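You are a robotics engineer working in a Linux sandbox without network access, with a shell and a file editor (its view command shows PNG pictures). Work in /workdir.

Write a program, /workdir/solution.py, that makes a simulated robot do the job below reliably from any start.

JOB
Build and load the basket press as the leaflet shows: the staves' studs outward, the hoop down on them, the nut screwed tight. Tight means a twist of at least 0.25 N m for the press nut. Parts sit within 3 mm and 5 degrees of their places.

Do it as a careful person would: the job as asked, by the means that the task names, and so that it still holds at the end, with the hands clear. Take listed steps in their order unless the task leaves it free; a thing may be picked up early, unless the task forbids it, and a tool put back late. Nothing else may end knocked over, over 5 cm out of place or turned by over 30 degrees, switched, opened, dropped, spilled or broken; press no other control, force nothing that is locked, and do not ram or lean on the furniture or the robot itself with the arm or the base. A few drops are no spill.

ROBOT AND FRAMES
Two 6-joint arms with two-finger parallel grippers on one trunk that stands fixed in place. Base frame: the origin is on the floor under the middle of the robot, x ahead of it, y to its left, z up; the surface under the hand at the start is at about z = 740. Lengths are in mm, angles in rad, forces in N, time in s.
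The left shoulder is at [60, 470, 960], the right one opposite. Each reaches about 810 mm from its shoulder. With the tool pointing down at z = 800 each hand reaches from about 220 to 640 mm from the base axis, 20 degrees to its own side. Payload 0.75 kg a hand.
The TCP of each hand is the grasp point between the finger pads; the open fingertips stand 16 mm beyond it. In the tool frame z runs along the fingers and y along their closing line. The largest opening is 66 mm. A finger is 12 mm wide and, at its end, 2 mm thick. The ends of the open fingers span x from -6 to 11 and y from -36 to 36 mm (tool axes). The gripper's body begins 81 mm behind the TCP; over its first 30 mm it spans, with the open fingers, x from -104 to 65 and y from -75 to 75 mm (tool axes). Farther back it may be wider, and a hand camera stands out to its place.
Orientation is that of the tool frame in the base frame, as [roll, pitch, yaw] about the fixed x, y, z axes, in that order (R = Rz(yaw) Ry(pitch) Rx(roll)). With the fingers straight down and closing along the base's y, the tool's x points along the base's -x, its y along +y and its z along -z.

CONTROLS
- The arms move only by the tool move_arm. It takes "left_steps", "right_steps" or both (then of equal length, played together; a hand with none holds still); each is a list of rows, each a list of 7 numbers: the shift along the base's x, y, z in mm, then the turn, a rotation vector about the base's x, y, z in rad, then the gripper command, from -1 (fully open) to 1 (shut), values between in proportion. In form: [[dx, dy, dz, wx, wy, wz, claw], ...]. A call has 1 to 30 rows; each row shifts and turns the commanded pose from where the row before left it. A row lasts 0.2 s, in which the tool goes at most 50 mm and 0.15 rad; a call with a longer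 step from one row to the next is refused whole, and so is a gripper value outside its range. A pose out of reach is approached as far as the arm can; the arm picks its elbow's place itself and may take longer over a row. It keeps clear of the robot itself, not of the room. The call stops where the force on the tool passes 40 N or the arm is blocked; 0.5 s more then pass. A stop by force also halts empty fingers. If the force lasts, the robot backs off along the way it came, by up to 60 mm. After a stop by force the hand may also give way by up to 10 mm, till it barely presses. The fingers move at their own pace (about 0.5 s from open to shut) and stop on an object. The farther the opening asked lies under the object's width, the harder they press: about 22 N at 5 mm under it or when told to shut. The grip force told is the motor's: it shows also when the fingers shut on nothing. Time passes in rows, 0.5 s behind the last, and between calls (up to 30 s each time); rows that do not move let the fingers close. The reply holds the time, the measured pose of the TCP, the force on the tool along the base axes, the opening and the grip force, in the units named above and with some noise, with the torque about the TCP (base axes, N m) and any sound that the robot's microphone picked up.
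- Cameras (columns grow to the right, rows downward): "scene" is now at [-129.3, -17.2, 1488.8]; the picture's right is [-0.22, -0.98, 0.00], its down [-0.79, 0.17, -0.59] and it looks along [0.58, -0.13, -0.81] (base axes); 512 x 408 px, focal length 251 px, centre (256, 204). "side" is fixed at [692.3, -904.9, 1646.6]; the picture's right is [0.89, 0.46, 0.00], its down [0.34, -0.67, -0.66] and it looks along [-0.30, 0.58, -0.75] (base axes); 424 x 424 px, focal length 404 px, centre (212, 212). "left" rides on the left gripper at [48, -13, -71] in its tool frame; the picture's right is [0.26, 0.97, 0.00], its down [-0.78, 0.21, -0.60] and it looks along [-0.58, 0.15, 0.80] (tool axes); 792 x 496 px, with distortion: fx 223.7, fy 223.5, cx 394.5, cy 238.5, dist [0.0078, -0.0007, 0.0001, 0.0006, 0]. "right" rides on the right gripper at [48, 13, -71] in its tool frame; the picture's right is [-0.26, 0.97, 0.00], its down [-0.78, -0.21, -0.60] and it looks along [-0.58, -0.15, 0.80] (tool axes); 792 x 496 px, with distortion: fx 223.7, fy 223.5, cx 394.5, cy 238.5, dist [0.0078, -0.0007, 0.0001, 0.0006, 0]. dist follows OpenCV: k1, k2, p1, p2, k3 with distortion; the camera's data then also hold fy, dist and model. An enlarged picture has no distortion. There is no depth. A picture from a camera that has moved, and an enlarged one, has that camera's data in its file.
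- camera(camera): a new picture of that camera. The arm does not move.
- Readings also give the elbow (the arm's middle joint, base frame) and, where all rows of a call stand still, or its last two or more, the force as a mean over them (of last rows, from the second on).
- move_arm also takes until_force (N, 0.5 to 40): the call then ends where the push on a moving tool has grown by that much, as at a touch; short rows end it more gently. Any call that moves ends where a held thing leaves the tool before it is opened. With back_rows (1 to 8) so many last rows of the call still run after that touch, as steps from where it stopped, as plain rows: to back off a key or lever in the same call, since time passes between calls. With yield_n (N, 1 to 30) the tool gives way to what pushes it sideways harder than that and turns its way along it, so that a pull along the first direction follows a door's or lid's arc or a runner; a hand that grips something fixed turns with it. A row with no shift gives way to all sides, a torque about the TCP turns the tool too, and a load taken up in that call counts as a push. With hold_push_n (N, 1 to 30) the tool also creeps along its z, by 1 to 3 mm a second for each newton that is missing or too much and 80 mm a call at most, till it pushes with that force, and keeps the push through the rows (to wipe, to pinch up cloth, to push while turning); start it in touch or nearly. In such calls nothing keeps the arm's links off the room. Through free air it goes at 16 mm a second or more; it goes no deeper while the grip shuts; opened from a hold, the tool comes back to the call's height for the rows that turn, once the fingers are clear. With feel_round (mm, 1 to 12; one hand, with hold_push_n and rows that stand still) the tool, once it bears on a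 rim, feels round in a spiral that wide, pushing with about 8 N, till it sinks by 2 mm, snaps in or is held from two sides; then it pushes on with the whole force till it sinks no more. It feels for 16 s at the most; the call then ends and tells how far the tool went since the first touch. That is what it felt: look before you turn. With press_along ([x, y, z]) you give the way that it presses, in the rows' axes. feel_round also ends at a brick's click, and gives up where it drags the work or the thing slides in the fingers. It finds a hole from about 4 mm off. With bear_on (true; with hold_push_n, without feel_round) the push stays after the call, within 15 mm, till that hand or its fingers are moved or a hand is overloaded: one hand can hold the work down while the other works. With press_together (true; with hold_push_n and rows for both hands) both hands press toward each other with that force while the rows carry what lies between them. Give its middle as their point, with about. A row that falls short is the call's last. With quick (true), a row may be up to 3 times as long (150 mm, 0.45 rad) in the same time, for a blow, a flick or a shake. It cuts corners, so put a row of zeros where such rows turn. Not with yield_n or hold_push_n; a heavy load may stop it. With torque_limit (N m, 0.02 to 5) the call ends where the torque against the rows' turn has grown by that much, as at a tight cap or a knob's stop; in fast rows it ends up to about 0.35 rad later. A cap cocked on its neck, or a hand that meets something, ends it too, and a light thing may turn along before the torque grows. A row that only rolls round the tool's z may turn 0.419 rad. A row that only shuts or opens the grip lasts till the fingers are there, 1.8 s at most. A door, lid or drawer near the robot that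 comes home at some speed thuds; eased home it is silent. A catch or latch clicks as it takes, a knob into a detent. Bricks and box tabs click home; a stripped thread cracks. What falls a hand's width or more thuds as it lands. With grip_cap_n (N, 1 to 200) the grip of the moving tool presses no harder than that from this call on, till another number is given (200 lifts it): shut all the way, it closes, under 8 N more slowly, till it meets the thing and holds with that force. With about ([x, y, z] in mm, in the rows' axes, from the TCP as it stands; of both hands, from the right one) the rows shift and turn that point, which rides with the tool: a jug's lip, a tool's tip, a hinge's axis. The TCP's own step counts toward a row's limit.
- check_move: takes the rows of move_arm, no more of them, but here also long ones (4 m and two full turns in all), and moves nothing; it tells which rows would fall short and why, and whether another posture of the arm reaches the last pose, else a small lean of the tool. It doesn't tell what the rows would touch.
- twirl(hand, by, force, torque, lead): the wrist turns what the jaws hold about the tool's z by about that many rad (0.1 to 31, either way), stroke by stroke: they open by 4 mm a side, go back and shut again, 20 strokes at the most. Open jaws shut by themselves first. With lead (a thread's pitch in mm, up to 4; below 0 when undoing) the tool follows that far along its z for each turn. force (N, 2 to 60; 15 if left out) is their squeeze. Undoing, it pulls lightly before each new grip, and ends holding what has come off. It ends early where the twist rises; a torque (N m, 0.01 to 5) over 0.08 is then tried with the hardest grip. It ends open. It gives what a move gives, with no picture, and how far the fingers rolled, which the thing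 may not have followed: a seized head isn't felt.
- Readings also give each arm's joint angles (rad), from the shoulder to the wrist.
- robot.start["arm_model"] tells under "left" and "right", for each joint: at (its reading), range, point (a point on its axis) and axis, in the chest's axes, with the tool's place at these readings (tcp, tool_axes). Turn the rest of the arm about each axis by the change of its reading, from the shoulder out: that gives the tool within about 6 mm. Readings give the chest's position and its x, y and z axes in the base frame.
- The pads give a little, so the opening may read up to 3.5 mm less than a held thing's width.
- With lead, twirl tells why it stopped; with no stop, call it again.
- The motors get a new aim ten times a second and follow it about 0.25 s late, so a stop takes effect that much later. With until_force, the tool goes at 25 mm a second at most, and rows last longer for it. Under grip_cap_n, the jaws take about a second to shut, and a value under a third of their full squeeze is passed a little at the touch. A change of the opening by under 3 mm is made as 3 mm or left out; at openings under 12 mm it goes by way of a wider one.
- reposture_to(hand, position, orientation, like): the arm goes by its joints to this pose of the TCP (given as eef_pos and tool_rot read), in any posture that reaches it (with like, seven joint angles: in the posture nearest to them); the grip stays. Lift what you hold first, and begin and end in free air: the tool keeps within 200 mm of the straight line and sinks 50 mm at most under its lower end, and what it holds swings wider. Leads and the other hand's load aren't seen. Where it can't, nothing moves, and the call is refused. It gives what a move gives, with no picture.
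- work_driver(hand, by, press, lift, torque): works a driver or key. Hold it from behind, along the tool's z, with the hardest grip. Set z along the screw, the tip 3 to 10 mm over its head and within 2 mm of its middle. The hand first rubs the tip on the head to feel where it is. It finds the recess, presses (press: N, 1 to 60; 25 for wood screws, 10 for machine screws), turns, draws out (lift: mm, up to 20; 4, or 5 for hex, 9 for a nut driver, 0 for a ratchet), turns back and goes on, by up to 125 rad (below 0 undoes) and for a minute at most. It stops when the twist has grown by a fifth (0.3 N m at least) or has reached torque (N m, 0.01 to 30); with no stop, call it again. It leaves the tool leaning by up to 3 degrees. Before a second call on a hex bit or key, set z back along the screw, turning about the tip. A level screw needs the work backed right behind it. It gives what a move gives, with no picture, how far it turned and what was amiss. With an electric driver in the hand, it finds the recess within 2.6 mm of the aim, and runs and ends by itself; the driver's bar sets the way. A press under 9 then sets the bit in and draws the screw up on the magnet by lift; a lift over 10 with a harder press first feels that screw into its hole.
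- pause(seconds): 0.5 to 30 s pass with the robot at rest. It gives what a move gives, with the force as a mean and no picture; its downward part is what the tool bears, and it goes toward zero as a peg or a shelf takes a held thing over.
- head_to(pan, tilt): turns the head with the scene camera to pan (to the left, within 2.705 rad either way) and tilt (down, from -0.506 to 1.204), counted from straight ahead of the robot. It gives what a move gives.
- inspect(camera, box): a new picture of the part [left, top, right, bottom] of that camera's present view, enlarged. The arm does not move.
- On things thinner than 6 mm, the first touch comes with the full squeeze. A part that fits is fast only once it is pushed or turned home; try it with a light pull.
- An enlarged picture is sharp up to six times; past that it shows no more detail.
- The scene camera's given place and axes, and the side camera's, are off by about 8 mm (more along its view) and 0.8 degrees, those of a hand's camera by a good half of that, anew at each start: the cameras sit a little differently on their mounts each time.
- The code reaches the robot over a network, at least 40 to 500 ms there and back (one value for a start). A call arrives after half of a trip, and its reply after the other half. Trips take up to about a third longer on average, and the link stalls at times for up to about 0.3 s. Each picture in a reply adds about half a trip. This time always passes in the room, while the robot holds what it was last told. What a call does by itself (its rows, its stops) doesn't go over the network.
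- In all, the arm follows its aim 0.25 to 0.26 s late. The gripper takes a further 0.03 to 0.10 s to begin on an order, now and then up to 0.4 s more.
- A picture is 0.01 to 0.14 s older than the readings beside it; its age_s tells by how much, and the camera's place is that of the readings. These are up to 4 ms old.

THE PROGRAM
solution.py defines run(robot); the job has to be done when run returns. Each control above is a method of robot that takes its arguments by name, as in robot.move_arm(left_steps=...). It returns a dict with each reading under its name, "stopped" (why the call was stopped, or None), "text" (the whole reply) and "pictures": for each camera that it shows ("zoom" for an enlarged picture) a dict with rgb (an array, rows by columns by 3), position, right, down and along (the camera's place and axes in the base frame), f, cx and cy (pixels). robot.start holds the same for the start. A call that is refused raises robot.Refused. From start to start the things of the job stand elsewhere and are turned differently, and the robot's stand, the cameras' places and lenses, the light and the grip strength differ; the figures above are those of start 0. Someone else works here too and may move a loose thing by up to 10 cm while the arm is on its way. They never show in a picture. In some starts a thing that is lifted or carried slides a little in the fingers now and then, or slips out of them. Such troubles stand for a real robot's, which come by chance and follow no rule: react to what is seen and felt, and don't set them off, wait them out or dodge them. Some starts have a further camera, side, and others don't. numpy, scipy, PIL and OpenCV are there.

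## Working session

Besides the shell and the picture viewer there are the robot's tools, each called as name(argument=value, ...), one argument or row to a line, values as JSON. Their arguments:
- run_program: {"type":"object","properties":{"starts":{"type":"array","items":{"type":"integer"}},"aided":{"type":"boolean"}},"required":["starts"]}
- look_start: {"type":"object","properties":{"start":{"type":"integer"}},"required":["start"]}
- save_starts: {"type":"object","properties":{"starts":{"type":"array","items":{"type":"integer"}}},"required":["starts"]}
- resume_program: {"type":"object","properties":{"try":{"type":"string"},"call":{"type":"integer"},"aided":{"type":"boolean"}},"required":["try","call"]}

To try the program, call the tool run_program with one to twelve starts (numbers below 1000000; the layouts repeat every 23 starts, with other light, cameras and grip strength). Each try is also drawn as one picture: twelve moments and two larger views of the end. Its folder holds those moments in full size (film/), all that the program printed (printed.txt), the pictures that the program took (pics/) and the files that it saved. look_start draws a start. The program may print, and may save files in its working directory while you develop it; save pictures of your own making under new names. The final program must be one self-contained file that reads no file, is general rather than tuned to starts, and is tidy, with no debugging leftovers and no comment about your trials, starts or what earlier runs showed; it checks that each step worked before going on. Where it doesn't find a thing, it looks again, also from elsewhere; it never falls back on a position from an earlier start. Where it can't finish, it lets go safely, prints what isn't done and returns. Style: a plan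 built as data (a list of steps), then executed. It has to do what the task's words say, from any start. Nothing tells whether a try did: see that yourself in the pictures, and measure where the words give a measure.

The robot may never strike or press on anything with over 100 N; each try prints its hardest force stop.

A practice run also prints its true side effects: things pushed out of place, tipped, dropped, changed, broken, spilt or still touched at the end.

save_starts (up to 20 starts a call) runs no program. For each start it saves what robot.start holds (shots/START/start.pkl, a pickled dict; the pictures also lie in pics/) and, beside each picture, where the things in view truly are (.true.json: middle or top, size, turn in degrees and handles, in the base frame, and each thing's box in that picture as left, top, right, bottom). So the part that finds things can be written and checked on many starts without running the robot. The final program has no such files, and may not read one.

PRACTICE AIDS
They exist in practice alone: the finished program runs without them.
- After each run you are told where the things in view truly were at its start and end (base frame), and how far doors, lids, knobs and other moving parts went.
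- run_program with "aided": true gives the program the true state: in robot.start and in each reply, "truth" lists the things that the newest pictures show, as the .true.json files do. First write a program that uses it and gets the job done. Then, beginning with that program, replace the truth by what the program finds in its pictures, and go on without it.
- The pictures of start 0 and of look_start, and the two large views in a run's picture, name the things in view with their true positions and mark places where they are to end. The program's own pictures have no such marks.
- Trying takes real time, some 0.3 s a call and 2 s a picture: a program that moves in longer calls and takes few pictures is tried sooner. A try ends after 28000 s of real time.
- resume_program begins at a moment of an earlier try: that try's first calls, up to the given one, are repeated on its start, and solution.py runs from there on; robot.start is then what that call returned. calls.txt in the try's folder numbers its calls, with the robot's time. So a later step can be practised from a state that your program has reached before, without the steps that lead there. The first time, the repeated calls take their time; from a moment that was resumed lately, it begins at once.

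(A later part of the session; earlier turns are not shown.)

```bash
cd /workdir && cat src/7_plan.py src/8_survey.py
```

```text
# ---------------------------------------------------------------- keeping clear, and choosing grasps

Load = namedtuple("Load", "thing grasp held origin")  # held: its pose in the tool frame; origin: the tool's, at first
Move = namedtuple("Move", "cost thing arm grasp swivel goal")
RELAY = 1.3                                        # the cost of setting a part down on its way
SWIVELS = np.array([(0, 0), *product(np.array([-1, 1, -2, 2, -3, 3]) / 4.5, (0, -4, 4))])  # how askew and aside
IN_HAND = np.array([2.5, 1, 2.5, 0.02, 0.05, 0.03])  # how a part may shift and turn between the pads
CARES = [(25, 0.12), (16, 0.05), (10, 0), (4, 0), (0, 0)]  # the room kept on a way, and how it grows from its ends
LIFT = 25                                          # how far a part is lifted before it is carried
LET_GO = 4.5                                       # how far each finger opens to let go


def apart(shape, a, b):
    """How far the farthest corner of a shape moves from one pose to another."""
    return length(carry(a, shape.corners) - carry(b, shape.corners)).max()


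def gaps(middles, radii, obstacles, most=40.0, floor=BENCH):
    """For rows of balls, the least gap to any obstacle (bulk, pose) and to the bench."""
    least = np.minimum(most, (middles[..., 2] - radii).min(1) - floor)
    low, high = (middles - radii[:, None]).min(1), (middles + radii[:, None]).max(1)
    for bulk, where in obstacles:
        corners = carry(where, bulk.corners)
        rows = np.flatnonzero(((low < corners.max(0) + most) & (high > corners.min(0) - most)).all(1))
        if len(rows):
            local = carry(inv(where), middles[rows])
            boxed = np.maximum(bulk.low - local, local - bulk.high).max(2)
            row, ball = np.nonzero(boxed - radii < least[rows, None])
            np.minimum.at(least, rows[row], bulk.distance(local[row, ball]) - radii[ball])
    return least


def clearance(arm, q, opening, obstacles, load=None):
    """How far the hand, forearm and load keep from everything, for rows of readings."""
    middles, radii = arm.balls(q, opening)
    if load:
        points = load.thing.shape.points[::2]
        middles = np.concatenate([middles, carry(arm.tool(q) @ load.held, points)], 1)
        radii = np.r_[radii, np.zeros(len(points))]
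    return gaps(middles, radii, obstacles)


def route(arm, start, goal, opening, obstacles, load, cares=CARES):
    """Readings to pass through on the way to a goal, well above the bench and clear of everything; or None."""
    ends, probes = np.array([start, goal]), [(0, 0, 110), (0, 0, 0), (0, 70, -90)]
    tips = carry(arm.tool(ends), probes)
    room = np.minimum(clearance(arm, ends, opening, obstacles, load), 25)

    @lru_cache(maxsize=None)
    def free(a, b, margin, widening):
        q = np.linspace(a, b, int(np.abs(np.subtract(b, a)).max() / 0.02) + 2)
        away = length(carry(arm.tool(q), probes)[:, None] - tips).max(2)
        need = np.minimum(margin, (room - 2 + widening * away).min(1))
        low = np.minimum(BENCH + 135, (tips[:, 1, 2] - 5 + 0.8 * np.maximum(away - 25, 0)).min(1))
        return (arm.tool(q)[:, 2, 3] > low).all() and all(
            (clearance(arm, q[k::3], opening, obstacles, load) > need[k::3]).all() for k in range(min(3, len(q))))

    def detours(q, *care):
        """Straight ways out from one end, as lists of readings."""
        tool = arm.tool(q)
        inward = unit((arm.shoulder - tool)[:3, 3] * (1, 1, 0))
        steps = [inward * back + (0, 0, up) for up in (45, 90, 140, 200, 260) for back in (0, 30, 70, 120, 200)]
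        steps += [carry(turn("z", k * PI / 2), 25 * inward) + (0, 0, 70) for k in (1, 2, 3)]
        found = arm.solve(pose(at=steps + [-tool[:3, 2] * back for back in (50, 100)]) @ tool)
        return [()] + [(tuple(p),) for p in found[within_reach(found) > -0.03] if free(tuple(q), tuple(p), *care)]

    def effort(stops):
        return length(np.diff(stops, axis=0) * (1, 1.5, 1, 0.4, 0.4, 0.1)).sum() + 0.05 * len(stops)

    for care in cares:
        for middle in ((), (tuple(arm.solve(arm.home)),)):
            ways = [(tuple(start), *a, *middle, *b, tuple(goal))
                    for a, b in product(detours(start, *care), detours(goal, *care))]
            for stops in sorted(ways, key=effort):
                if all(free(a, b, *care) for a, b in zip(stops, stops[1:])):
                    return np.array(stops[1:])
    return None


def delivery(arm, start, load, goal, obstacles, cares=CARES):
    """A route with a load to the first free entry of its goal, or None."""
    kind = load.thing.kind
    for entry in KINDS[kind].entries if in_press(kind, goal) else [(0, 0, LIFT)]:
        q = arm.solve(beside(goal, entry) @ inv(load.held))
        if within_reach(q) > -0.03 and clearance(arm, q[None], load.grasp.width, obstacles, load) > 4:
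            stops = route(arm, start, q, load.grasp.width, obstacles, load, cares)
            if stops is not None:
                return stops
    return None


def backed(tool, mm=48):
    return tool @ shift(z=-mm)


def raised(arm, tool):
    """A tool pose as far over the given one as the arm reaches, up to a hand's width."""
    tools = shift(z=np.array([110, 90, 70, 50, 35, 25])) @ tool
    return tools[np.argmax(np.r_[within_reach(arm.solve(tools[:-1])) > -0.03, True])]


def strain(arm, tools):
    """A cost of tool poses from reach and lean alone; infinite if they cannot be used."""
    q, lifted, back = (arm.solve(t) for t in (tools, shift(z=LIFT) @ tools, backed(tools)))
    spare = np.minimum(np.minimum(within_reach(q), within_reach(lifted)), within_reach(back))
    lean = np.arccos(np.clip(-tools[..., 2, 2], -1, 1))
    cost = 0.6 * lean ** 2 + 4 * np.maximum(0.2 - spare, 0)
    return np.where((spare > 0) & (lean < 1.4) & (np.abs(back - q).max(-1) < 0.9), cost, np.inf)


def way_in(tool):
    return backed(tool, np.array([0, 12, 28, 48]))


def way_down(tool):
    return shift(z=np.array([0, 9, 18, 27])) @ tool


def crowding(arm, tools, opening, obstacles, least):
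    """A cost of how near the hand comes to other things at these poses."""
    middles, radii = arm.balls(arm.solve(tools), opening)
    if (middles[..., 2] - 1.25 * radii).min() < BENCH + min(0.5, 2 * least):
        return np.inf
    gap = gaps(middles, radii, obstacles, 12.0, floor=0).min()
    return 0.08 * (12 - gap) if gap > least else np.inf


@lru_cache(maxsize=None)
def awkwardness(arm, kind):
    """A cost for each grasp of a kind of part: its own, and how unsure the hand camera leaves the part's pose."""
    costs, shape, blank = [], SHAPES[kind], np.zeros((*arm.size[::-1] // 4, 3))
    for grasp in KINDS[kind].grasps:
        view = View(blank, arm.f / 4, arm.centre / 4, grasp.pose @ arm.lens(), fingers(grasp.pose, grasp.width, 3))
        pads = grasp.pose @ shift(*PAD)
        points, _, normals = sight(view, shape, SAME, most=9999)
        lever = levers(view, pads, points, normals) * IN_HAND
        values, axes = np.linalg.eigh(lever.T @ lever + np.eye(6))
        doubts = [apart(shape, SAME, pads @ twist(step) @ inv(pads)) for step in (axes / np.sqrt(values)).T * IN_HAND]
        costs.append(grasp.cost + 0.5 * max(length(doubts) - 1.2, 0))
    return np.array(costs)


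def swivelled(tool, angle, aside=0.0):
    """A tool pose turned about the upright through its pads, and shifted along its closing line."""
    pads = pose(at=(tool @ shift(*PAD))[..., :3, 3])
    return pads @ turn("z", angle) @ inv(pads) @ tool @ shift(y=aside)


def breadth(grasp, angle):
    """How far apart the fingers are when they meet a part askew."""
    return grasp.width / np.cos(angle) + 16 * np.abs(np.tan(angle))


def spread_for(grasp, swivel):
    """The opening with which the fingers close in on a grasp."""
    return min(WIDEST, breadth(grasp, swivel[0]) + 2 * grasp.gap + 16 * abs(swivel[0]))


def taking(arm, thing, obstacles, bound):
    """For each grasp, the cost of taking a thing by it, and by how much the hand has to swivel the thing."""
    grasps, height = KINDS[thing.kind].grasps, thing.corners()[:, 2].min() - BENCH
    where = shift(z=max(0, -height)) @ thing.where
    tools = swivelled(where @ np.array([grasp.pose for grasp in grasps])[:, None], *SWIVELS.T)
    costs = strain(arm, tools) + awkwardness(arm, thing.kind)[:, None] + np.sqrt(np.abs(SWIVELS)) @ (4, 0.05)
    costs += 1.5 * np.array([[arm.tried.count((thing.kind, k))] for k in range(len(grasps))])
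    hemmed, with_it = height > 30, (obstacles + [(thing.shape.bulk, where)], 1)
    costs[:, 1:] += np.inf if hemmed else 0
    least, swivels = np.full(len(grasps), float(bound)), np.zeros((len(grasps), 2))
    for k, j in zip(*np.unravel_index(np.argsort(costs, axis=None), costs.shape)):
        if costs[k, j] < min(least[k], least.min() + 0.8 if j else bound):
            cost = costs[k, j] + crowding(arm, way_in(tools[k, j]), spread_for(grasps[k], SWIVELS[j]),
                                          *(with_it if j else (obstacles, -1 if hemmed else 2)))
            if cost < least[k]:
                least[k], swivels[k] = cost, SWIVELS[j]
    return np.where(least < bound, least, np.inf), swivels


def in_press(kind, where):
    return carry(where, SHAPES[kind].middle)[2] > BENCH + RING


def putting(arm, kind, goals, costs, obstacles, before):
    """For each grasp, the cost of putting a part at the best of the goals, and that goal's number."""
    grasps = KINDS[kind].grasps
    least, chosen = np.full(len(grasps), np.inf), np.zeros(len(grasps), int)
    for k in np.argsort(before):
        if before[k] + costs.min() < least.min() + 1.5:
            totals = strain(arm, goals @ grasps[k].pose) + costs + before[k]
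            if in_press(kind, goals[0]):
                entries = goals[:, None] @ pose(at=KINDS[kind].entries) @ grasps[k].pose
                totals += np.where(within_reach(arm.solve(entries)).max(1) > 0.02, grasps[k].seating, np.inf)
            for j in np.argsort(totals)[:12]:
                if totals[j] < least[k]:
                    tool, width = goals[j] @ grasps[k].pose, grasps[k].width
                    cost = totals[j] + max(crowding(arm, way_in(tool), width + 2 * LET_GO, obstacles, 0),
                                           crowding(arm, way_down(tool), width, obstacles, 0))
                    if cost < least[k]:
                        least[k], chosen[k] = cost, j
    return least, chosen


def best_move(arm, thing, goals, costs, obstacles, bound):
    """The cheapest way under a bound for an arm to take a thing to one of the goals, or None."""
    before, swivels = taking(arm, thing, obstacles, bound - costs.min())
    if in_press(thing.kind, goals[0]):
        before[swivels.any(1) & [grasp.width > 15 for grasp in KINDS[thing.kind].grasps]] = np.inf
    totals, chosen = putting(arm, thing.kind, goals, costs, obstacles, before)
    k = np.argmin(totals)
    return Move(totals[k], thing, arm, k, swivels[k], goals[chosen[k]]) if totals[k] < bound else None


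def resting_places(arm, kind, rest, goals, costs, obstacles, bench):
    """Free places on the bench for a part, with the cost of taking it from there to one of the goals."""
    shape, grasps = SHAPES[kind], KINDS[kind].grasps
    onward = putting(arm, kind, goals, costs, obstacles, awkwardness(arm, kind)
                     + np.array([0 if (rest @ grasp.pose)[2, 2] < -0.3 else np.inf for grasp in grasps]))[0]
    good = np.argsort(onward)[:8]
    if np.isinf(onward.min()):
        return np.zeros((0, 4, 4)), np.zeros(0)
    spots = prism(np.mgrid[200:700:20, -600:400:20].reshape(2, -1).T, BENCH)
    spots = spots[(bench.distance(spots) < -12) & (gaps(spots[:, None], np.zeros(1), obstacles, 25.0, floor=0) > 20)]
    places = (pose(at=spots)[:, None] @ turn("z", np.arange(12) * PI / 6) @ rest).reshape(-1, 4, 4)
    totals = (strain(arm, places[:, None] @ np.array([grasps[k].pose for k in good])) + onward[good]).min(1)
    places, totals = places[np.isfinite(totals)], totals[np.isfinite(totals)]
    points = shape.points[::len(shape.points) // 40]
    room = gaps(carry(places, points), np.zeros(len(points)), obstacles, 50.0, floor=0)
    return places[room > 14], (totals + RELAY + 0.025 * (50 - room))[room > 14]


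def viewpoints(arm, target, taken, count):
    """Readings, unlike each other and those taken before, at which the hand camera looks down at a target."""
    rng, chosen = np.random.default_rng(2), []
    spin, lean, roll, distance = rng.uniform((-PI, 0, -PI, 260), (PI, 0.8, PI, 430), (3000, 4)).T
    tools = turn("z", spin) @ turn("y", lean) @ turn("z", roll) @ DOWN
    lens = tools @ arm.lens()
    gaze = lens[:, :3, :3] @ unit(np.array([0, -0.62, 1]))
    tools[:, :3, 3] = target - gaze * distance[:, None] - lens[:, :3, 3]
    q, hand = arm.solve(tools), carry(tools, np.vstack([PALM.corners, (0, 0, 16), (65, 0, -70)]))
    q = q[(within_reach(q) > 0.1) & (gaze[:, 2] < -0.6) & (hand[..., 1] * arm.side > -330).all(1)
          & ((hand[..., 2] > BENCH + SPINDLE + 50) & (hand[..., 0] > 130) & (hand[..., 0] < 600)).all(1)]
    while len(q) and len(chosen) < count:
        chosen.append(q[np.argmax(length((q[:, None] - [*taken, *chosen]) * (3, 2, 2, 1.5, 1.5, 0.6)).min(1))])
    return sorted(chosen, key=lambda stop: stop[5])


def stroke(arm, nut):
    """Tool poses that turn the nut on by up to half a turn, leaning outward no more than the reach needs."""
    hub, angles = pose(at=carry(nut, (0, 0, 16))), np.linspace(0, PI, 29)
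    outward = turn("z", np.arctan2(*(hub - arm.shoulder)[1::-1, 3]))
    best = (0, [])
    for lean, flip in product(np.arange(5) * 0.07, (SAME, HALF_TURN)):
        tools = (hub @ outward @ turn("y", -lean) @ inv(hub @ outward) @ nut @ flip
                 @ turn("z", -angles) @ shift(z=-angles * PITCH / (2 * PI)) @ HUB_GRASP.pose)
        q = arm.solve(tools)
        good = np.minimum(within_reach(q), within_reach(arm.solve(backed(tools, 30)))) > 0.01
        count = np.argmin(np.r_[good & (q[:, 5] >= q[0, 5]), False])
        best = max(best, (count - 30 * lean, tools[:count]), key=lambda option: option[0])
    if len(best[1]) < 8:
        raise Trouble("the nut cannot be turned from here")
    return best[1]


# ---------------------------------------------------------------- what stands where

STOCK = [kind for kind in KINDS for _ in KINDS[kind].seats]
UNSEEN = Bulk([cuboid(170, 900, -900, 600, BENCH, BENCH + SPINDLE)])  # where things may stand before they are found
SIGHTINGS = [("right", "press", 7), ("right", "rack", 3), ("left", "press", 4), ("left", "rack", 5)]
OUTLOOKS = [("right", 280, -480, 0, 0), ("right", 480, -360, 0.25, 0), ("right", 280, -160, 0, 0),
            ("right", 380, -140, 0, PI), ("right", 520, -200, 0.25, PI),
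            ("left", 280, 250, 0, 0), ("left", 480, 160, 0.25, 0), ("left", 420, 180, 0, PI)]


class Survey(Rig):
    """The robot with its knowledge of the bench."""

    def __init__(self, robot):
        super().__init__(robot)
        self.things, self.scenery, self.bench = [], [], None
        self.headings = cycle((PI / 2, -PI / 2, 0.5, -0.5))

    @property
    def press(self):
        return self.calibration.marks["press"]

    def fixtures(self):
        return [(SHAPES[name], where) for name, where in self.calibration.marks.items()] + self.scenery

    def obstacles(self, *without):
        bodies = [thing.body() for thing in self.things if thing not in without] + self.fixtures()
        return [(shape.bulk, where) for shape, where in bodies] + [(DECK, SAME)] + [(UNSEEN, SAME)] * (not self.bench)

    def assembly(self, *without):
        """The press with the parts that are in it."""
        return [(SHAPES["press"], self.press)] + [thing.body() for thing in self.things
                                                  if thing.seat is not None and thing not in without]

    def screens(self, thing):
        """All that may hide a thing."""
        return [(*body, 0.5) for body in self.assembly(thing)] + [
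            (*other.body(), 1.5) for other in self.things if other.seat is None and other is not thing]

    def travel(self, arm, tool, opening=None):
        """Take an arm to a pose through free air, with the other one out of its way."""
        for mover in sorted(self.arms, key=lambda a: a is arm):
            goal = mover.solve(tool if mover is arm else mover.home)
            if np.abs(goal - mover.q).max() > (0.01 if mover is arm else 0.1):
                load = [mover.load.thing] if mover.load else []
                width = opening if mover is arm and opening else mover.width
                stops = route(mover, mover.q, goal, width, self.obstacles(*load), mover.load)
                if stops is None:
                    raise Trouble(f"the {mover.name} arm finds no free way")
                self.sweep(mover, stops, opening if mover is arm else None)

    def park(self):
        self.travel(self.right, self.right.home)

    def find_fixtures(self):
        """Find the press and the rack with the head camera, which is turned for a second and a third look."""
        self.park()
        for pan in (None, 0.15, -0.3):
            if pan:
                self.robot.head_to(pan=pan, tilt=0.9)
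                self.scene.told = camera_pose(self.robot.camera(camera="scene")["pictures"]["scene"])
            evidence = Evidence([self.panorama()], [], -120)
            finds = [evidence.seek(name, [SAME], 6)[0] for name in ("press", "rack")]
            if min(find.score for find in finds) > 0.3:
                self.calibration.marks = {find.kind: levelled(find.where, BENCH) for find in finds}
                return
        raise Trouble("the press and the rack are not both in sight")

    def sighting(self, camera, mark, spread):
        """Add a look at the press or the rack to the calibration; gives the view in that thing's frame, or None."""
        shape, where = SHAPES[mark], self.calibration.marks[mark]
        view = self.look(camera, carry(where, shape.corners), 1.6 * spread)
        fit = hunt(view, [(shape, where)], where, (spread,) * 3 + (spread / 300,) * 3)
        if fit.share < 0.4 or fit.count < 100:
            return None
        self.calibration.add(camera, camera.told, view, mark, fit)
        self.calibration.adjust()
        return View(view.rgb, view.f, view.centre, inv(fit.motion @ where) @ view.camera)

    def calibrate(self):
        """Learn where the cameras and hands truly are, from many sides of the press and the rack."""
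        for mark in self.calibration.marks:
            self.sighting(self.scene, mark, 8)
        taken, views = {arm: [arm.q] for arm in self.arms}, {"press": [], "rack": []}
        for name, mark, count in SIGHTINGS:
            arm = getattr(self, name)
            target = carry(self.calibration.marks[mark], SHAPES[mark].middle * 0.7)
            for q in viewpoints(arm, target, taken[arm], count):
                self.travel(arm, arm.tool(q))
                view = self.sighting(arm, mark, 18 if len(taken[arm]) < 4 else 8)
                if view:
                    taken[arm].append(q)
                    views[mark].append(view)
        if min(len(stops) for stops in taken.values()) < 6 or np.median(np.abs(self.calibration.residual)) > 1.5:
            raise Trouble("the cameras do not agree on where the press is")
        self.calibration.marks["press"] = self.press @ facing(views["press"], Thing("press", SAME), [])

    def overviews(self, heading):
        """Wide views from high over the bench with both hand cameras, turned by a heading."""
        views = []
        for name, x, y, lean, yaw in OUTLOOKS:
            arm = getattr(self, name)
            tool = shift(x, y, BENCH + 350) @ turn("y", -lean) @ turn("z", yaw + heading - 0.27 * arm.side) @ DOWN
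            if within_reach(arm.solve(tool)) > 0:
                self.travel(arm, tool, 14)
                views.append(self.mosaic(arm, np.zeros(2), 2, 2, 1))
        return views

    def take_stock(self):
        """Find all the parts that are not in the press; while some are missing, look from other sides."""
        seated = [thing for thing in self.things if thing.seat is not None]
        wanted = list(STOCK)
        for thing in seated:
            wanted.remove(thing.kind)
        self.park()
        views = [self.panorama()]
        if not self.scenery:
            leaflet = Evidence(views, self.fixtures(), self.press[1, 3]).leaflet()
            self.scenery = [(SHAPES["leaflet"], leaflet.where)] * int(leaflet.score > 0.3)
        known = self.fixtures() + [thing.body() for thing in seated]
        hints = [(thing.kind, thing.where) for thing in self.things if thing.seat is None]
        hints += [(kind, self.press @ seat) for kind in wanted[:1] for seat in KINDS[kind].seats if self.bench]
        for again in range(3):
            views = views[:1] + views[1:][-8:] + self.overviews(next(self.headings) if again else 0)
            loose, missing = inventory(views, known, wanted, self.press[1, 3], hints)
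            if not missing:
                break
        self.things = seated + loose
        if not self.bench:
            corners = [carry(where, shape.corners) for shape, where in self.fixtures()[:2] + [t.body() for t in loose]]
            self.bench = Bulk([prism(np.vstack(corners)[:, :2], BENCH - 100, BENCH + 100)])
```

```bash
cd /workdir && cat src/9_job.py
```

```text
# ---------------------------------------------------------------- the job

SEATED = (2, 2, 1, 0.015, 0.015, 0.04)             # how a part that was let go may stand from its seat
PROBES = 1.2 * np.array([(0, 0), (0, 0), (-1, 0), (1, 0), (0, 1), (0, -1), (0, 0), (-1, 1), (1, -1), (-1, -1), (1, 1)])
BASKET = Bulk([lathe((78, FLOOR), (78, 168), sides=12)])


def rest_of(thing):
    """The way of lying on the bench that is nearest to a thing's pose."""
    return max(KINDS[thing.kind].rests, key=lambda rest: rest[2, :3] @ thing.where[2, :3])


def holds(arm):
    """Whether the fingers are still kept apart by their load."""
    return arm.load is not None and arm.width > 0.4 * arm.load.grasp.width


class Job(Survey):
    """The steps of building the press."""

    # ------------------------------------------------------------ choosing

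    def seat_poses(self, kind, seat):
        return self.press @ KINDS[kind].seats[seat] @ KINDS[kind].twins

    def open_seats(self, kind):
        """The numbers of the empty seats, the one farthest from the right shoulder first."""
        taken = [thing.seat for thing in self.things if thing.kind == kind]
        reach = length((self.press @ KINDS[kind].seats - self.right.shoulder)[:, :2, 3])
        return [k for k in np.argsort(-reach) if k not in taken]

    def choose(self, loose, seat, relays=(0, 1, 2)):
        """Like cheapest, but of the moves for which there is a free way."""
        for _ in range(8):
            move, more = self.cheapest(loose, seat, relays)
            if not move:
                break
            arm, thing, grasp = move.arm, move.thing, KINDS[move.thing.kind].grasps[move.grasp]
            start = arm.solve(shift(z=LIFT) @ swivelled(thing.where @ grasp.pose, *move.swivel))
            load = Load(thing, grasp, inv(grasp.pose), None)
            if delivery(arm, start, load, move.goal, self.obstacles(thing), CARES[3:4]) is not None:
                break
            arm.tried.append((thing.kind, move.grasp))
        return move, more

    def cheapest(self, loose, seat, relays):
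        """The best next move of one of some like parts toward a seat, and how many more it needs after that."""
        best, bound = (None, 0), np.inf
        goals = {thing: (self.seat_poses(thing.kind, seat), np.zeros(len(KINDS[thing.kind].twins))) for thing in loose}
        for more, thing in product(range(3), loose):
            obstacles, tired = self.obstacles(thing), 1.5 * thing.moves * more
            if bound < (RELAY + 0.5 + 3 * (more > 1)) * more + tired or not len(goals[thing][0]):
                continue
            if more:
                rest = SAME if more == 1 else rest_of(thing)
                found = [resting_places(arm, thing.kind, rest, *goals[thing], obstacles, self.bench) for arm in self.arms]
                goals[thing] = [np.concatenate(column) for column in zip(*found)]
            places, costs = goals[thing]
            for arm in self.arms if len(places) and more in relays else ():
                move = best_move(arm, thing, places, costs + tired, obstacles, bound)
                if move:
                    best, bound = (move, more), move.cost
        return best

    def shut_off(self, thing):
        """Whether the finished basket would make a thing much harder to take than it is now."""
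        now, later = (min(taking(arm, thing, obstacles, 20)[0].min() for arm in self.arms)
                      for obstacles in (self.obstacles(thing), self.obstacles(*self.things) + [(BASKET, self.press)]))
        return later > now + 2

    # ------------------------------------------------------------ looking

    def locate(self, arm, thing):
        """Find a loose thing anew with the hand camera; tells how well its model fits."""
        view, screens = self.look(arm, thing.corners(), 18), self.screens(thing)
        fit = hunt(view, [thing.body()], thing.frame(), (5, 5, 1.5, 0.01, 0.01, 0.06), screens)
        if fit.share > 0.4:
            thing.where = fit.motion @ thing.where
            thing.where = facing([view.reduced(2)], thing, screens, 15)
        return fit.share

    def in_hand(self, arm, margin=12):
        """Measure how the load sits in the fingers, where it may slide and swing; gives the view if it shows that."""
        thing, grasp, held, _ = arm.load
        if not holds(arm):
            raise Trouble(f"the {thing.kind} has left the fingers")
        thing.where = arm.tool() @ held
        view, screens, pads = self.look(arm, thing.corners(), margin), self.screens(thing), arm.tool() @ shift(*PAD)
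        between = inv(grasp.pose @ shift(*PAD))

        def fitted(picture, where, *effort):
            slip = inv(pads) @ where @ inv(between)
            flat = pads @ shift(slip[0, 3], 0, slip[2, 3]) @ turn("y", np.arctan2(slip[0, 2], slip[0, 0])) @ between
            fit = align([picture], [(thing.shape, flat)], pads, IN_HAND, screens, *effort, start=where @ inv(flat))
            return fit._replace(motion=fit.motion @ flat)

        def support(fit):
            return (fit.share - 0.25) * fit.count

        best = fitted(view, thing.where, (16, 8, 4))
        if best.count < 70:
            return view
        if best.share < 0.52:
            small = view.reduced(3)
            fits = [fitted(small, pads @ turn("y", swing) @ inv(pads) @ shift(z=-slide) @ thing.where, (8, 4), 16)
                    for swing, slide in product(np.arange(-8, 9) * 0.14, (0, 7, 14))]
            other = max((fitted(view, fit.motion, (8, 4)) for fit in sorted(fits, key=support)[-4:]), key=support)
            best = other if other.share > 0.45 and support(other) > 1.25 * support(best) else best
        if best.share < 0.36 or support(best) < 16:
            return None
        thing.where, arm.load = best.motion, arm.load._replace(held=inv(arm.tool()) @ best.motion)
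        return view

    def watch(self, arm, margin=12):
        """Like in_hand, where the load has to be seen."""
        view = self.in_hand(arm, margin)
        if not view:
            raise Trouble(f"the {arm.load.thing.kind} is not seen well in the fingers")
        return view

    def gauge(self, arm, seat):
        """Look at the load and the press together; gives the seat as it lies for this arm here."""
        return self.seen_seat(self.watch(arm, 22), arm.load.thing, seat)

    def seen_seat(self, view, thing, seat):
        """A seat as it lies in a view of the press, with a thing before it."""
        fit = align([view], self.assembly(), seat, (1.5, 1.5, 0.7, 0.004, 0.004, 0.004), [(*thing.body(), 1.5)])
        return fit.motion @ seat if fit.share > 0.3 else seat

    # ------------------------------------------------------------ handling

    def pick(self, move):
        """Take a thing up; tells False if it stands elsewhere than planned for."""
        arm, thing, planned = move.arm, move.thing, move.thing.where
        grasp = KINDS[thing.kind].grasps[move.grasp]
        opening = spread_for(grasp, move.swivel)
        self.travel(arm, backed(swivelled(planned @ grasp.pose, *move.swivel)), opening + 16)
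        if self.locate(arm, thing) < 0.4:
            raise Trouble(f"a {thing.kind} is not where it was")
        if apart(thing.shape, planned, thing.where) > 8:
            return False
        tool = swivelled(thing.where @ grasp.pose, *move.swivel)
        self.glide(arm, backed(tool, 26), opening=opening)
        self.settle(arm, backed(tool, 26), PAD, 1.5)
        arm.tried.append((thing.kind, move.grasp))
        if not self.settle(arm, tool, PAD, 1.2, 1.2, step=4) and length((arm.tool() - tool)[:3, 3]) > 4:
            raise Trouble(f"the fingers do not get round the {thing.kind}")
        self.grip(arm, 0)
        angles = np.linspace(0, move.swivel[0], 9)
        askew = swivelled(thing.where @ grasp.pose, np.interp(arm.width, breadth(grasp, angles), angles))
        grasp = grasp._replace(pose=inv(thing.where) @ askew)
        arm.load = Load(thing, grasp, inv(grasp.pose), tool)
        self.glide(arm, shift(z=LIFT) @ tool)
        self.in_hand(arm)
        return True

    def holding(self, arm, goal, x=0.0, y=0.0, z=0.0):
        """The tool's pose that holds the load at an offset from a goal, if the hand has room at that goal."""
        tool = goal @ inv(arm.load.held)
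        if (within_reach(arm.solve(tool)) < -0.06
                or np.isinf(crowding(arm, way_down(tool), arm.width, self.obstacles(arm.load.thing), -1.5))):
            raise Trouble(f"the {arm.load.thing.kind} has shifted too far in the fingers")
        return beside(goal, (x, y, z)) @ inv(arm.load.held)

    def release(self, arm):
        thing, grasp, held, _ = arm.load
        thing.where, arm.load = arm.tool() @ held, None
        self.relax(arm)
        self.grip(arm, grasp.width + 2 * LET_GO)
        self.glide(arm, backed(arm.tool(), 22), step=4)
        self.glide(arm, backed(arm.tool(), 26), opening=grasp.width + 2 * grasp.gap + 16)

    def set_down(self, arm, goal):
        """Stand the load on the bench."""
        thing = arm.load.thing
        self.watch(arm)
        self.glide(arm, self.holding(arm, goal, 0, 0, 7), step=5)
        goal = shift(*(arm.tool() @ arm.load.held - goal)[:2, 3]) @ goal
        self.glide(arm, self.holding(arm, goal, 0, 0, -3), step=2, free=False)
        self.release(arm)
        thing.where = goal
        if self.locate(arm, thing) < 0.4:
            raise Trouble(f"the {thing.kind} does not stand where it was set down")

    def deliver(self, arm, goal):
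        """Carry the load to just before its goal."""
        self.holding(arm, goal)
        stops = delivery(arm, arm.q, arm.load, goal, self.obstacles(arm.load.thing))
        if stops is None:
            raise Trouble(f"the {arm.load.thing.kind} cannot be brought to its place")
        self.sweep(arm, stops)

    def insert(self, arm, seat):
        """Lower the load into its seat; where it meets a rim or ends up aside, lift it and aim anew."""
        thing = arm.load.thing
        kind, sole = KINDS[thing.kind], thing.shape.corners[thing.shape.corners[:, 2] < 1]
        levels = [*np.arange(kind.gate - 7, 1, -10), -1.5]
        berth = -kind.berth * unit(carry(inv(seat), self.press[:3, 3])[:2])
        goal, hover = self.gauge(arm, seat), kind.gate + 5
        for probe in PROBES:
            aside = (berth + probe) * (hover > kind.gate)
            self.settle(arm, self.holding(arm, goal, *aside, hover), arm.load.held[:3, 3], kind.slack, step=5)
            for height in [height for height in levels if height < hover]:
                self.glide(arm, self.holding(arm, goal, *aside * (height > 0), height), step=3, free=False)
                goal = self.gauge(arm, seat)
                miss = inv(goal) @ thing.where
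                if miss[2, 3] > max(height + 5, 4.5) or carry(miss, sole)[:, 2].max() > max(height, 0) + 8:
                    hover = kind.gate + 5
                    break
            else:
                if length(miss[:2, 3]) < kind.play and abs(miss[1, 0]) < 0.06:
                    return
                hover = 5
            self.glide(arm, shift(z=hover + 3 - miss[2, 3]) @ arm.tool(), step=5, free=False)
            goal = self.gauge(arm, seat)
        raise Trouble(f"the {thing.kind} does not go into its place")

    def confirm(self, arm, thing, seat):
        """Look at a part that was let go in its seat; tells whether it sits there."""
        view = self.look(arm, thing.corners(), 22)
        goal = self.seen_seat(view, thing, seat)
        fit = align([view], [(thing.shape, goal)], goal @ shift(*thing.shape.middle), SEATED,
                    self.screens(thing), (16, 8, 4))
        if fit.share < 0.3:
            raise Trouble(f"the {thing.kind} is not seen in its place")
        miss = inv(goal) @ fit.motion @ goal
        sits = (length((carry(miss, thing.shape.middle) - thing.shape.middle)[:2]) < KINDS[thing.kind].leeway
                and miss[2, 3] < 3 and length(untwist(miss)[3:]) < 0.06)
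        thing.where = seat @ (levelled(miss, 0) if sits else miss)
        return sits

    def carry_out(self, move, seat=None):
        """Take a part to the bench, or to the seat with that number."""
        if self.pick(move):
            self.deliver(move.arm, move.goal)
            if seat is None:
                self.set_down(move.arm, move.goal)
            else:
                self.insert(move.arm, move.goal)
                self.release(move.arm)
                move.thing.seat = seat if self.confirm(move.arm, move.thing, move.goal) else None
            move.thing.moves += 1
            move.arm.tried.clear()

    def fetch(self):
        """Bring within easy reach what stands far behind the press."""
        for thing in 2 * [thing for thing in self.things if thing.kind != "parcel"]:
            move, _ = self.choose([thing] if self.shut_off(thing) else [], 0, (1, 2))
            if move:
                self.carry_out(move)

    def fill(self, kind, left):
        """Seat parts of a kind till so many seats are left, by way of the bench where one grasp will not do."""
        for _ in range(10):
            seats = self.open_seats(kind)
            if len(seats) <= left:
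                return
            loose = [thing for thing in self.things if thing.kind == kind and thing.seat is None]
            astray = [thing for thing in loose if overlap(thing.body(), (thing.shape, self.seat_poses(kind, seats[0])[0]))]
            move, more = self.choose(astray or loose, seats[0])
            if not move:
                raise Trouble(f"no {kind} can be reached")
            self.carry_out(move, None if more else seats[0])
        raise Trouble(f"a {kind} does not get to its place")

    def tighten(self):
        """Screw the nut down by half turns till it bears on the blocks with the twist asked for."""
        arm, nut = self.right, next(thing for thing in self.things if thing.kind == "nut")
        opening, idle = HUB_GRASP.width + 2 * HUB_GRASP.gap, [0.1]
        for _ in range(40):
            self.travel(arm, backed(stroke(arm, nut.where)[0], 30), opening)
            if self.locate(arm, nut) < 0.3:
                raise Trouble("the nut is not on the spindle")
            local = inv(self.press) @ nut.where
            nut.where = self.press @ levelled(local, local[2, 3])
            tools = stroke(arm, nut.where)
            self.travel(arm, backed(tools[0], 30), opening)
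            self.settle(arm, tools[0], PAD, 1.5, 1.5, step=4)
            self.grip(arm, 0)
            if abs(arm.width - HUB_GRASP.width) > 4:
                raise Trouble("the fingers have missed the nut's hub")
            before, goal = arm.q[5], np.median(idle) + TIGHT
            aims = arm.solve(shift(z=-2.5) @ tools) - arm.lag.at(arm.q, 0)
            if self.play(arm, [*aims[1:], aims[-1]], torque_limit=0.3):
                for _ in range(25):
                    if arm.torque < goal and arm.aim[5] < JOINT_HIGH[5]:
                        self.play(arm, [arm.aim + (0, 0, 0, 0, 0, 0.015)] * 2)
            else:
                idle.append(min(arm.torque, 0.3))
            twist_felt, turned = arm.torque, arm.q[5] - before
            self.relax(arm)
            self.grip(arm, opening)
            self.glide(arm, backed(arm.tool(), 30), step=5)
            nut.where = nut.where @ turn("z", -turned) @ shift(z=-turned * PITCH / (2 * PI))
            if twist_felt >= goal:
                if local[2, 3] > NUT_HOME + 4:
                    raise Trouble("the nut has seized above the blocks")
                return
        raise Trouble("the nut does not draw tight")

    # ------------------------------------------------------------ after trouble

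    def let_go(self):
        """Put what a hand still holds back where it was taken; open the hand and draw it back."""
        for arm in self.arms:
            if holds(arm) and length((arm.tool() - arm.load.origin)[:2, 3]) > 12:
                self.glide(arm, raised(arm, arm.tool()), step=5, free=False)
                self.travel(arm, raised(arm, arm.load.origin))
            if holds(arm):
                self.lower(arm, arm.load.origin)
            if arm.load or arm.tool()[2, 3] < BENCH + SPINDLE + 30:
                arm.load = None
                self.relax(arm)
                self.grip(arm, max(arm.opening, arm.width + 2 * LET_GO))
                self.glide(arm, backed(arm.tool(), 35), step=5, free=False)

    def attempt(self, action, arguments):
        """Carry out a step; after trouble, free the hands, look anew and try again. Tells if it is done."""
        for tries in range(TRIES):
            try:
                if tries:
                    self.let_go()
                    if self.bench:
                        self.take_stock()
                getattr(self, action)(*arguments)
                return True
            except (Trouble, self.robot.Refused) as trouble:
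                print(f"Trouble: {trouble}")
        return False

    def withdraw(self):
        for action in (self.let_go, self.let_go, self.park):
            try:
                action()
            except (Trouble, self.robot.Refused) as trouble:
                print(f"Trouble: {trouble}")


def seating(words, kind):
    """A step for each seat of a kind of part."""
    return [(words, "fill", kind, left) for left in reversed(range(len(KINDS[kind].seats)))]


TRIES = 5
PLAN = [
    ("find the press", "find_fixtures"),
    ("calibrate the cameras and arms", "calibrate"),
    ("find the parts", "take_stock"),
    ("fetch the parts from behind the press", "fetch"),
    *seating("load the parcels", "parcel"),
    *seating("stand the staves in their slots, studs outward", "stave"),
    *seating("lower the hoop onto the studs", "hoop"),
    *seating("lay in the half boards", "board"),
    *seating("lay on the blocks", "block"),
    *seating("set the nut on the spindle", "nut"),
    ("screw the nut tight", "tighten"),
]


def run(robot, job=None):
    job = job or Job(robot)
    for number, (_, action, *arguments) in enumerate(PLAN):
        if not job.attempt(action, arguments):
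            print("Not done:", "; ".join(dict.fromkeys(step[0] for step in PLAN[number:])))
            break
    else:
        print("The press is built and the nut is tight.")
    job.withdraw()
```

```bash
cd /workdir && cat solution.py && diff solution.py dev/wrapper.py; cat dev/tracing.py dev/harness.py; cat tools/brief.sh; cat dev/drops.py; df -h /workdir | tail -1
```

```text
import sys
sys.path.insert(0,'/workdir/dev')
from tracing import main
def run(robot): main(robot)
"""Dev only: a Job that logs what it does."""
from harness import *
import traceback, copy
class Counting:
    def __init__(s,robot,n=0): s.robot=robot; s.n=n; s.start=robot.start; s.Refused=robot.Refused; s.time=robot.start['time_s']; s.last=None
    def __getattr__(s,name):
        f=getattr(s.robot,name)
        def call(**k):
            r=f(**k); s.n+=1; s.time=r.get('time_s',s.time)
            if name!='inspect': s.last=r
            if r.get('stopped'): say('   STOPPED',s.n,r['stopped'])
            for line in r['text'].split('\n'):
                if 'sound' in line.lower() or 'hear' in line.lower(): say('   SOUND',s.n,line[:200])
            return r
        return call
FITS=[]
def wrapfit(name):
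    f=getattr(core,name)
    def g(views,bodies,frame,spread,*a,**k):
        top=not wrapfit.depth; wrapfit.depth+=1
        try: fit=f(views,bodies,frame,spread,*a,**k)
        finally: wrapfit.depth-=1
        if top and not wrapfit.quiet: FITS.append((views[0] if isinstance(views,list) else views,[(s,fit.motion@w) for s,w in bodies],fit,six(inv(frame)@fit.motion@frame),a[0] if a else ()))
        return fit
    setattr(core,name,g)
wrapfit.depth=0; wrapfit.quiet=False
wrapfit('align'); wrapfit('hunt')
def flush(tag,n):
    if not FITS: return
    imgs={}; txt=[]
    for i,(v,b,fit,m,scr) in enumerate(FITS):
        imgs[id(v)]=overlay(v,b,scr,col=[(0,255,255),(255,255,0),(255,0,255)][i%3],img=imgs.get(id(v))); txt.append('%.2f/%d %s'%(fit.share,fit.count,m.round(1)))
    for k,im in enumerate(imgs.values()): cv2.imwrite('o%04d%s_%s.jpg'%(n,'abcdefghijklmnopqrstuvwxyz'[k%26] if k else '',tag),im,[cv2.IMWRITE_JPEG_QUALITY,88])
    say('  ',n,tag,' | '.join(txt[:4])); FITS.clear()
class Traced(Job):
    def __init__(s,robot):
        s.robot=Counting(robot); s.resumed=s.restore()
        if not s.resumed: super().__init__(s.robot)
    def dump(s):
        r=s.robot; d={k:v for k,v in s.__dict__.items() if k!='robot'}
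        class P(pickle.Pickler):
            def persistent_id(self,o):
                for k,v in SHAPES.items():
                    if o is v: return k
                if isinstance(o,np.ndarray) and o.size>300000: return 'big'
        with open('state_%04d_%.1f.pkl'%(r.n,r.time),'wb') as f: P(f).dump(d)
    def restore(s):
        class U(pickle.Unpickler):
            def persistent_load(self,k): return SHAPES.get(k)
        c=[]
        for f in glob.glob('/workdir/runs/*/state_*.pkl'):
            t=float(f[:-4].split('_')[-1])
            if abs(t-s.robot.time)<1.5 and s.robot.time>0:
                d=U(open(f,'rb')).load(); c.append((max(round(length(a.chain(a.q)[2][:3,3]-s.robot.start[a.name+'_eef_pos'])/3) for a in d['arms']),-os.path.getmtime(f),f,d))
        if not c: return False
        e,_,f,d=min(c,key=lambda c:c[:2]); say('restored',f,e); s.__dict__.update(d); s.robot.n=int(f.split('_')[-2]); return True
def hook(name,text=None):
    f=getattr(Job,name)
    def g(s,*a,**k):
        top=not hook.depth; hook.depth+=1
        try: r=f(s,*a,**k)
        finally:
            hook.depth-=1
            if top: flush(name,s.robot.n)
        if text: say('     ',text(s,r,*a))
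        return r
    setattr(Traced,name,g)
hook.depth=0
hook('locate'); hook('in_hand'); hook('sighting'); hook('confirm',lambda s,r,arm,thing,seat:'sits %s %s'%(r,six(inv(seat)@thing.where).round(1))); hook('gauge',lambda s,r,arm,seat:'off %s held %s w %.1f F %s'%((s.offset(arm,r)*[1,1,1,57.3,57.3,57.3]).round(1),six(arm.load.grasp.pose@arm.load.held).round(1),arm.width,arm.force))
def _choose(s,loose,seat,*a):
    if not loose: return None,0
    s.dump(); t0=time.time(); m,more=Job.choose(s,loose,seat,*a); kind=loose[0].kind
    if not m: return m,more
    g=KINDS[kind].grasps[m.grasp]
    say('==',s.robot.n,kind,seat,m.arm.name,'from',m.thing.where[:3,3].round(),'to',m.goal[:3,3].round(),'more',more,'cost %.1f'%m.cost,'w',g.width,'pad',(g.pose@shift(*PAD))[:3,3].round(),'lean %.0f'%np.degrees(np.arccos(-.9999*(m.goal@g.pose)[2,2])),'swivel %.2f %d'%tuple(m.swivel),'%.1fs'%(time.time()-t0))
    return m,more
Traced.choose=_choose
def _settle(s,arm,tool,*a,**k):
    n=s.robot.n; r=Job.settle(s,arm,tool,*a,**k)
    if not r: say('      settle',r,s.robot.n-n,six(inv(tool)@arm.tool()).round(1))
    return r
Traced.settle=_settle

_route=core.route
def route2(arm,goal,*a):
    t0=time.time(); r=_route(arm,goal,*a)
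    if time.time()-t0>1.5 or r is None or len(r)>3: say('      route',None if r is None else len(r),'%.1fs'%(time.time()-t0))
    return r
core.route=route2

def start_no():
    return int(os.getcwd().split('start')[-1])
def pack(v): return dict(png=cv2.imencode('.png',v.rgb)[1],f=v.f,centre=v.centre,camera=v.camera,screens=v.screens)
def unpack(d): return View(cv2.imdecode(d['png'],1),d['f'],d['centre'],d['camera'],d['screens'])
def names(bodies): return [(next(k for k,v in SHAPES.items() if v is s),w) for s,w in bodies]
_inv=core.inventory; NINV=[0]
def inv2(views,known,wanted,middle,hints=()):
    NINV[0]+=1; t0=time.time()
    pickle.dump(dict(views=[pack(v) for v in views],known=names(known),wanted=wanted),open('stock%d.pkl'%NINV[0],'wb'))
    wrapfit.quiet=True; things,missing=_inv(views,known,wanted,middle,hints); wrapfit.quiet=False
    cv2.imwrite('stock%d.jpg'%NINV[0],overlay(views[0],known+[t.body() for t in things]))
    T=truth_things(start_no()%23); o=[]
    for t in things:
        u=min(T,key=lambda u:length(u.frame()[:3,3]-t.frame()[:3,3])); e=six(inv(u.where)@t.where); sym=t.kind in('hoop','block','nut')
        if u.kind!=t.kind or length(e[:3])>12 or min(abs(e[5]),abs(abs(e[5])-180) if sym else 999)>5: o.append('%s%s~%s%s'%(t.kind,t.where[:3,3].round(),u.kind,e.round()))
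    say('STOCK',NINV[0],len(views),'views missing',missing,'odd',*o,'%.0fs'%(time.time()-t0))
    return things,missing
core.inventory=inv2
def _find(s):
    wrapfit.quiet=True; pan=Job.panorama
    def p2(self):
        v=pan(self); pickle.dump(pack(v),open('pan.pkl','wb')); return v
    Traced.panorama=p2
    try: Job.find_fixtures(s)
    finally: wrapfit.quiet=False; del Traced.panorama
    say('FIX',[(n,six(w)[[0,1,5]].round()) for n,w in names(s.fixtures())])
Traced.find_fixtures=_find
def _cal(s):
    try: Job.calibrate(s)
    finally: say('CAL',len(s.calibration.sightings),'median %.2f'%np.median(np.abs(s.calibration.residual)),'max',np.abs(s.calibration.residual).max(1).round(1),six(s.press)[[0,1,5]])
Traced.calibrate=_cal
def _attempt(s,action,arguments):
    if s.resumed and action in('find_fixtures','calibrate','take_stock') and (s.bench or action=='find_fixtures' or (action=='calibrate' and len(s.calibration.sightings)>10)): return True
    say('##',s.robot.n,action,*arguments,'t=%.0f'%s.robot.time); s.dump()
    return Job.attempt(s,action,arguments)
Traced.attempt=_attempt
def _print(*a):
    say('PRINT',*a)
    if sys.exc_info()[0]: say('    at',' < '.join(f.name for f in traceback.extract_tb(sys.exc_info()[2])[::-1] if 'core' in f.filename))
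    print(*[str(x)[:90] for x in a])
core.print=_print
def _let_go(s):
    s.dump(); Job.let_go(s)
Traced.let_go=_let_go
def main(robot):
    t0=time.time(); job=Traced(robot)
    try: core.run(robot,job)
    except Exception: say(traceback.format_exc()); raise
    say('END',job.robot.n,'calls t=%.0f real %.0f'%(job.robot.time,time.time()-t0))

def _grip(s,arm,opening,*a):
    Job.grip(s,arm,opening,*a)
    if opening==0: say('      grip',s.robot.n,'w',arm.width,'F',arm.force)
Traced.grip=_grip
Traced.offset=lambda s,arm,goal: untwist(inv(goal) @ arm.tool() @ arm.load.held)

def _play(s,arm,aims,*a,**k):
    r=Job.play(s,arm,aims,*a,**k)
    if sys._getframe(1).f_code.co_name=='tighten': say('      twist',s.robot.n,'q6 %.3f aim %.3f T %.2f'%(arm.q[5],arm.aim[5],arm.torque),'z %.1f'%arm.tool()[2,3],'F',arm.force)
    return r
Traced.play=_play
"""Dev only: cached calibration, truth, logging."""
import sys, pickle, glob, os, time
sys.path[:0]=['/workdir','/workdir/tools']
import numpy as np, cv2
import core
from core import *
np.set_printoptions(precision=2,suppress=True,linewidth=190)
LOGF=None; COUNT=[0]
def say(*a):
    global LOGF
    if LOGF is None: LOGF=open('log.txt','w')
    print(*a,file=LOGF,flush=True)
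def six(m): return untwist(m)*[1,1,1,57.3,57.3,57.3]
def key(start): return tuple(np.round(start['pictures']['scene']['position'],0))+(round(start['pictures']['scene']['f']),)
def cached(rig,start):
    for f in sorted(glob.glob('/workdir/runs/*/survey.pkl')):
        d=pickle.load(open(f,'rb'))
        if key(d['start'])==key(start):
            for c in rig.calibration.cameras:
                c.error=d['errors'][c.name]
                if c.name!='scene': c.mount=Arm(c.name,d['start']).mount; c.read(start)
            rig.calibration.marks=d['marks']; return d
def layout_of(start):
    import json
    best=None
    for s in range(23):
        d=pickle.load(open(f'/workdir/shots/{s}/start.pkl','rb'))
        e=np.abs(np.array(d['left_eef_pos'])-start['left_eef_pos']).sum()+np.abs(np.array(d['right_eef_pos'])-start['right_eef_pos']).sum()
        if best is None or e<best[0]: best=(e,s)
    return best[1]
def true_pose(t):
    n=t['name'].split()[1]; x,y,z=t['centre']
    W=shift(x,y,t['foot_top_z'][0])@turn('z',np.radians(t['yaw']))
    if n=='stave':
        if t['tilt']>45: W=W@turn('z',np.pi)@KINDS['stave'].rests[1]
        else: W=W@turn('z',np.pi)@shift(0,-2.5,0)
    return n,W
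def truth_things(s):
    from truth import truth
    return [Thing(*true_pose(t)) for t in truth(s)]
def overlay(view,bodies,screens=(),col=(0,255,255),img=None):
    if img is None:
        img=view.rgb[...,::-1].astype(float); img=np.clip(img*np.clip(115/np.median(img[...,1]),1,3),0,255).astype(np.uint8).copy()
    for k,(sh,W) in enumerate(bodies):
        for p in sight(view,sh,W,[(s,w,0) for j,(s,w) in enumerate(bodies) if j!=k]+list(screens),3000)[1]:
            cv2.circle(img,tuple((p*16).round().astype(int)),10,col,-1,cv2.LINE_AA,4)
    return img
def save(tag,img):
    COUNT[0]+=1; cv2.imwrite('o%03d_%s.jpg'%(COUNT[0],tag),img,[cv2.IMWRITE_JPEG_QUALITY,90]); return COUNT[0]
def bench(job):
    pts=np.vstack([t.corners() for t in job.things]+[carry(W,s.corners) for s,W in job.fixtures()])
    job.bench=Bulk([prism(pts[:,:2],BENCH-100,BENCH+100)])
#!/bin/bash
# brief.sh RUNDIR... : the notable lines of logs
for d in "$@"; do echo "--- $d"; grep -E "^STOCK|^PRINT|^    at|^END|STOPPED|SOUND|sits False|Error|route None" $d/log.txt | grep -vE "missing \[\] odd [0-9]+s" | cut -c1-${W:-190}; done
"""Dev only: drop parts on purpose during their carry, and keep pictures of where they end."""
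from tracing import *
class Dropping(Counting):
    cut=None; truth=[]
    def __getattr__(s,name):
        f=Counting.__getattr__(s,name)
        def call(**k):
            hit=False
            if name=='move_arm' and s.cut is not None:
                key=[x for x in k if x.endswith('steps')][0]; rows=[list(r) for r in k[key]]
                if s.cut<len(rows):
                    rows=rows[:s.cut+2]; hit=True
                    for r in rows[s.cut:]: r[6]=s.claw
                    k[key]=rows; s.cut=None
                else: s.cut-=len(rows)
            r=f(**k)
            if r.get('truth'): s.truth=r['truth']
            if hit: r=dict(r,stopped='dropped')
            return r
        return call
def rows_of(job,arm,stops):
    n=[0]; p=job.play; aim=arm.aim
    job.play=lambda arm,aims,*a,**k:n.__setitem__(0,len(aims)); learn=arm.lag.learn; arm.lag.learn=lambda *a:None
    job.sweep(arm,stops); del job.play; del arm.lag.learn; return n[0]
def drop(job,kind,rng,gone,share=None):
    loose=[t for t in job.things if t.kind==kind and t.seat is None and t not in gone]
    seats=job.open_seats(kind); m,more=job.choose([loose[rng.integers(len(loose))]],seats[rng.integers(len(seats))])
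    if not m or not job.pick(m): return
    arm=m.arm; stops=delivery(arm,arm.q,arm.load,m.goal,job.obstacles(m.thing)); n=rows_of(job,arm,stops)
    job.robot.cut=int((rng.random() if share is None else share)*(n-2)); job.robot.claw=1-2*(arm.load.grasp.width+8)/66; c=job.robot.cut
    try: job.sweep(arm,stops)
    except Trouble: pass
    m.thing.where=arm.tool()@arm.load.held; arm.opening=arm.load.grasp.width+8; arm.load=None; gone.append(m.thing)
    say('DROP',kind,'row',c,'of',n,six(m.thing.where).round())
    job.let_go()
def main(robot):
    job=Traced(robot); job.robot=Dropping(robot,job.robot.n); rng=np.random.default_rng(start_no()); gone=[]
    for a in('find_fixtures','calibrate','take_stock'): job.attempt(a,())
    groups=[['parcel','stave','board'],['stave','nut','block'],['parcel','stave','hoop'],['stave','board','block'],['stave','stave']]
    for i,g in enumerate(groups):
        for kind in g:
            try: drop(job,kind,rng,gone)
            except Trouble as e:
                say('trouble',e)
                try: job.let_go()
                except Trouble: pass
            for t in gone:
                if t in job.things: job.things.remove(t)
        job.park(); views=[job.panorama()]; T=job.robot.robot.camera(camera='scene').get('truth'); job.robot.n+=1; views+=job.overviews(0)
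        pickle.dump(dict(views=[pack(v) for v in views],fixtures=names(job.fixtures()),things=[(t.kind,t.where) for t in job.things],gone=[(t.kind,t.where) for t in gone],truth=T),open('drop%d.pkl'%i,'wb'))
        cv2.imwrite('drop%d.jpg'%i,views[0].rgb[...,::-1]); job.dump()
/dev/vda        252G  7.3G   74G   9% /
```

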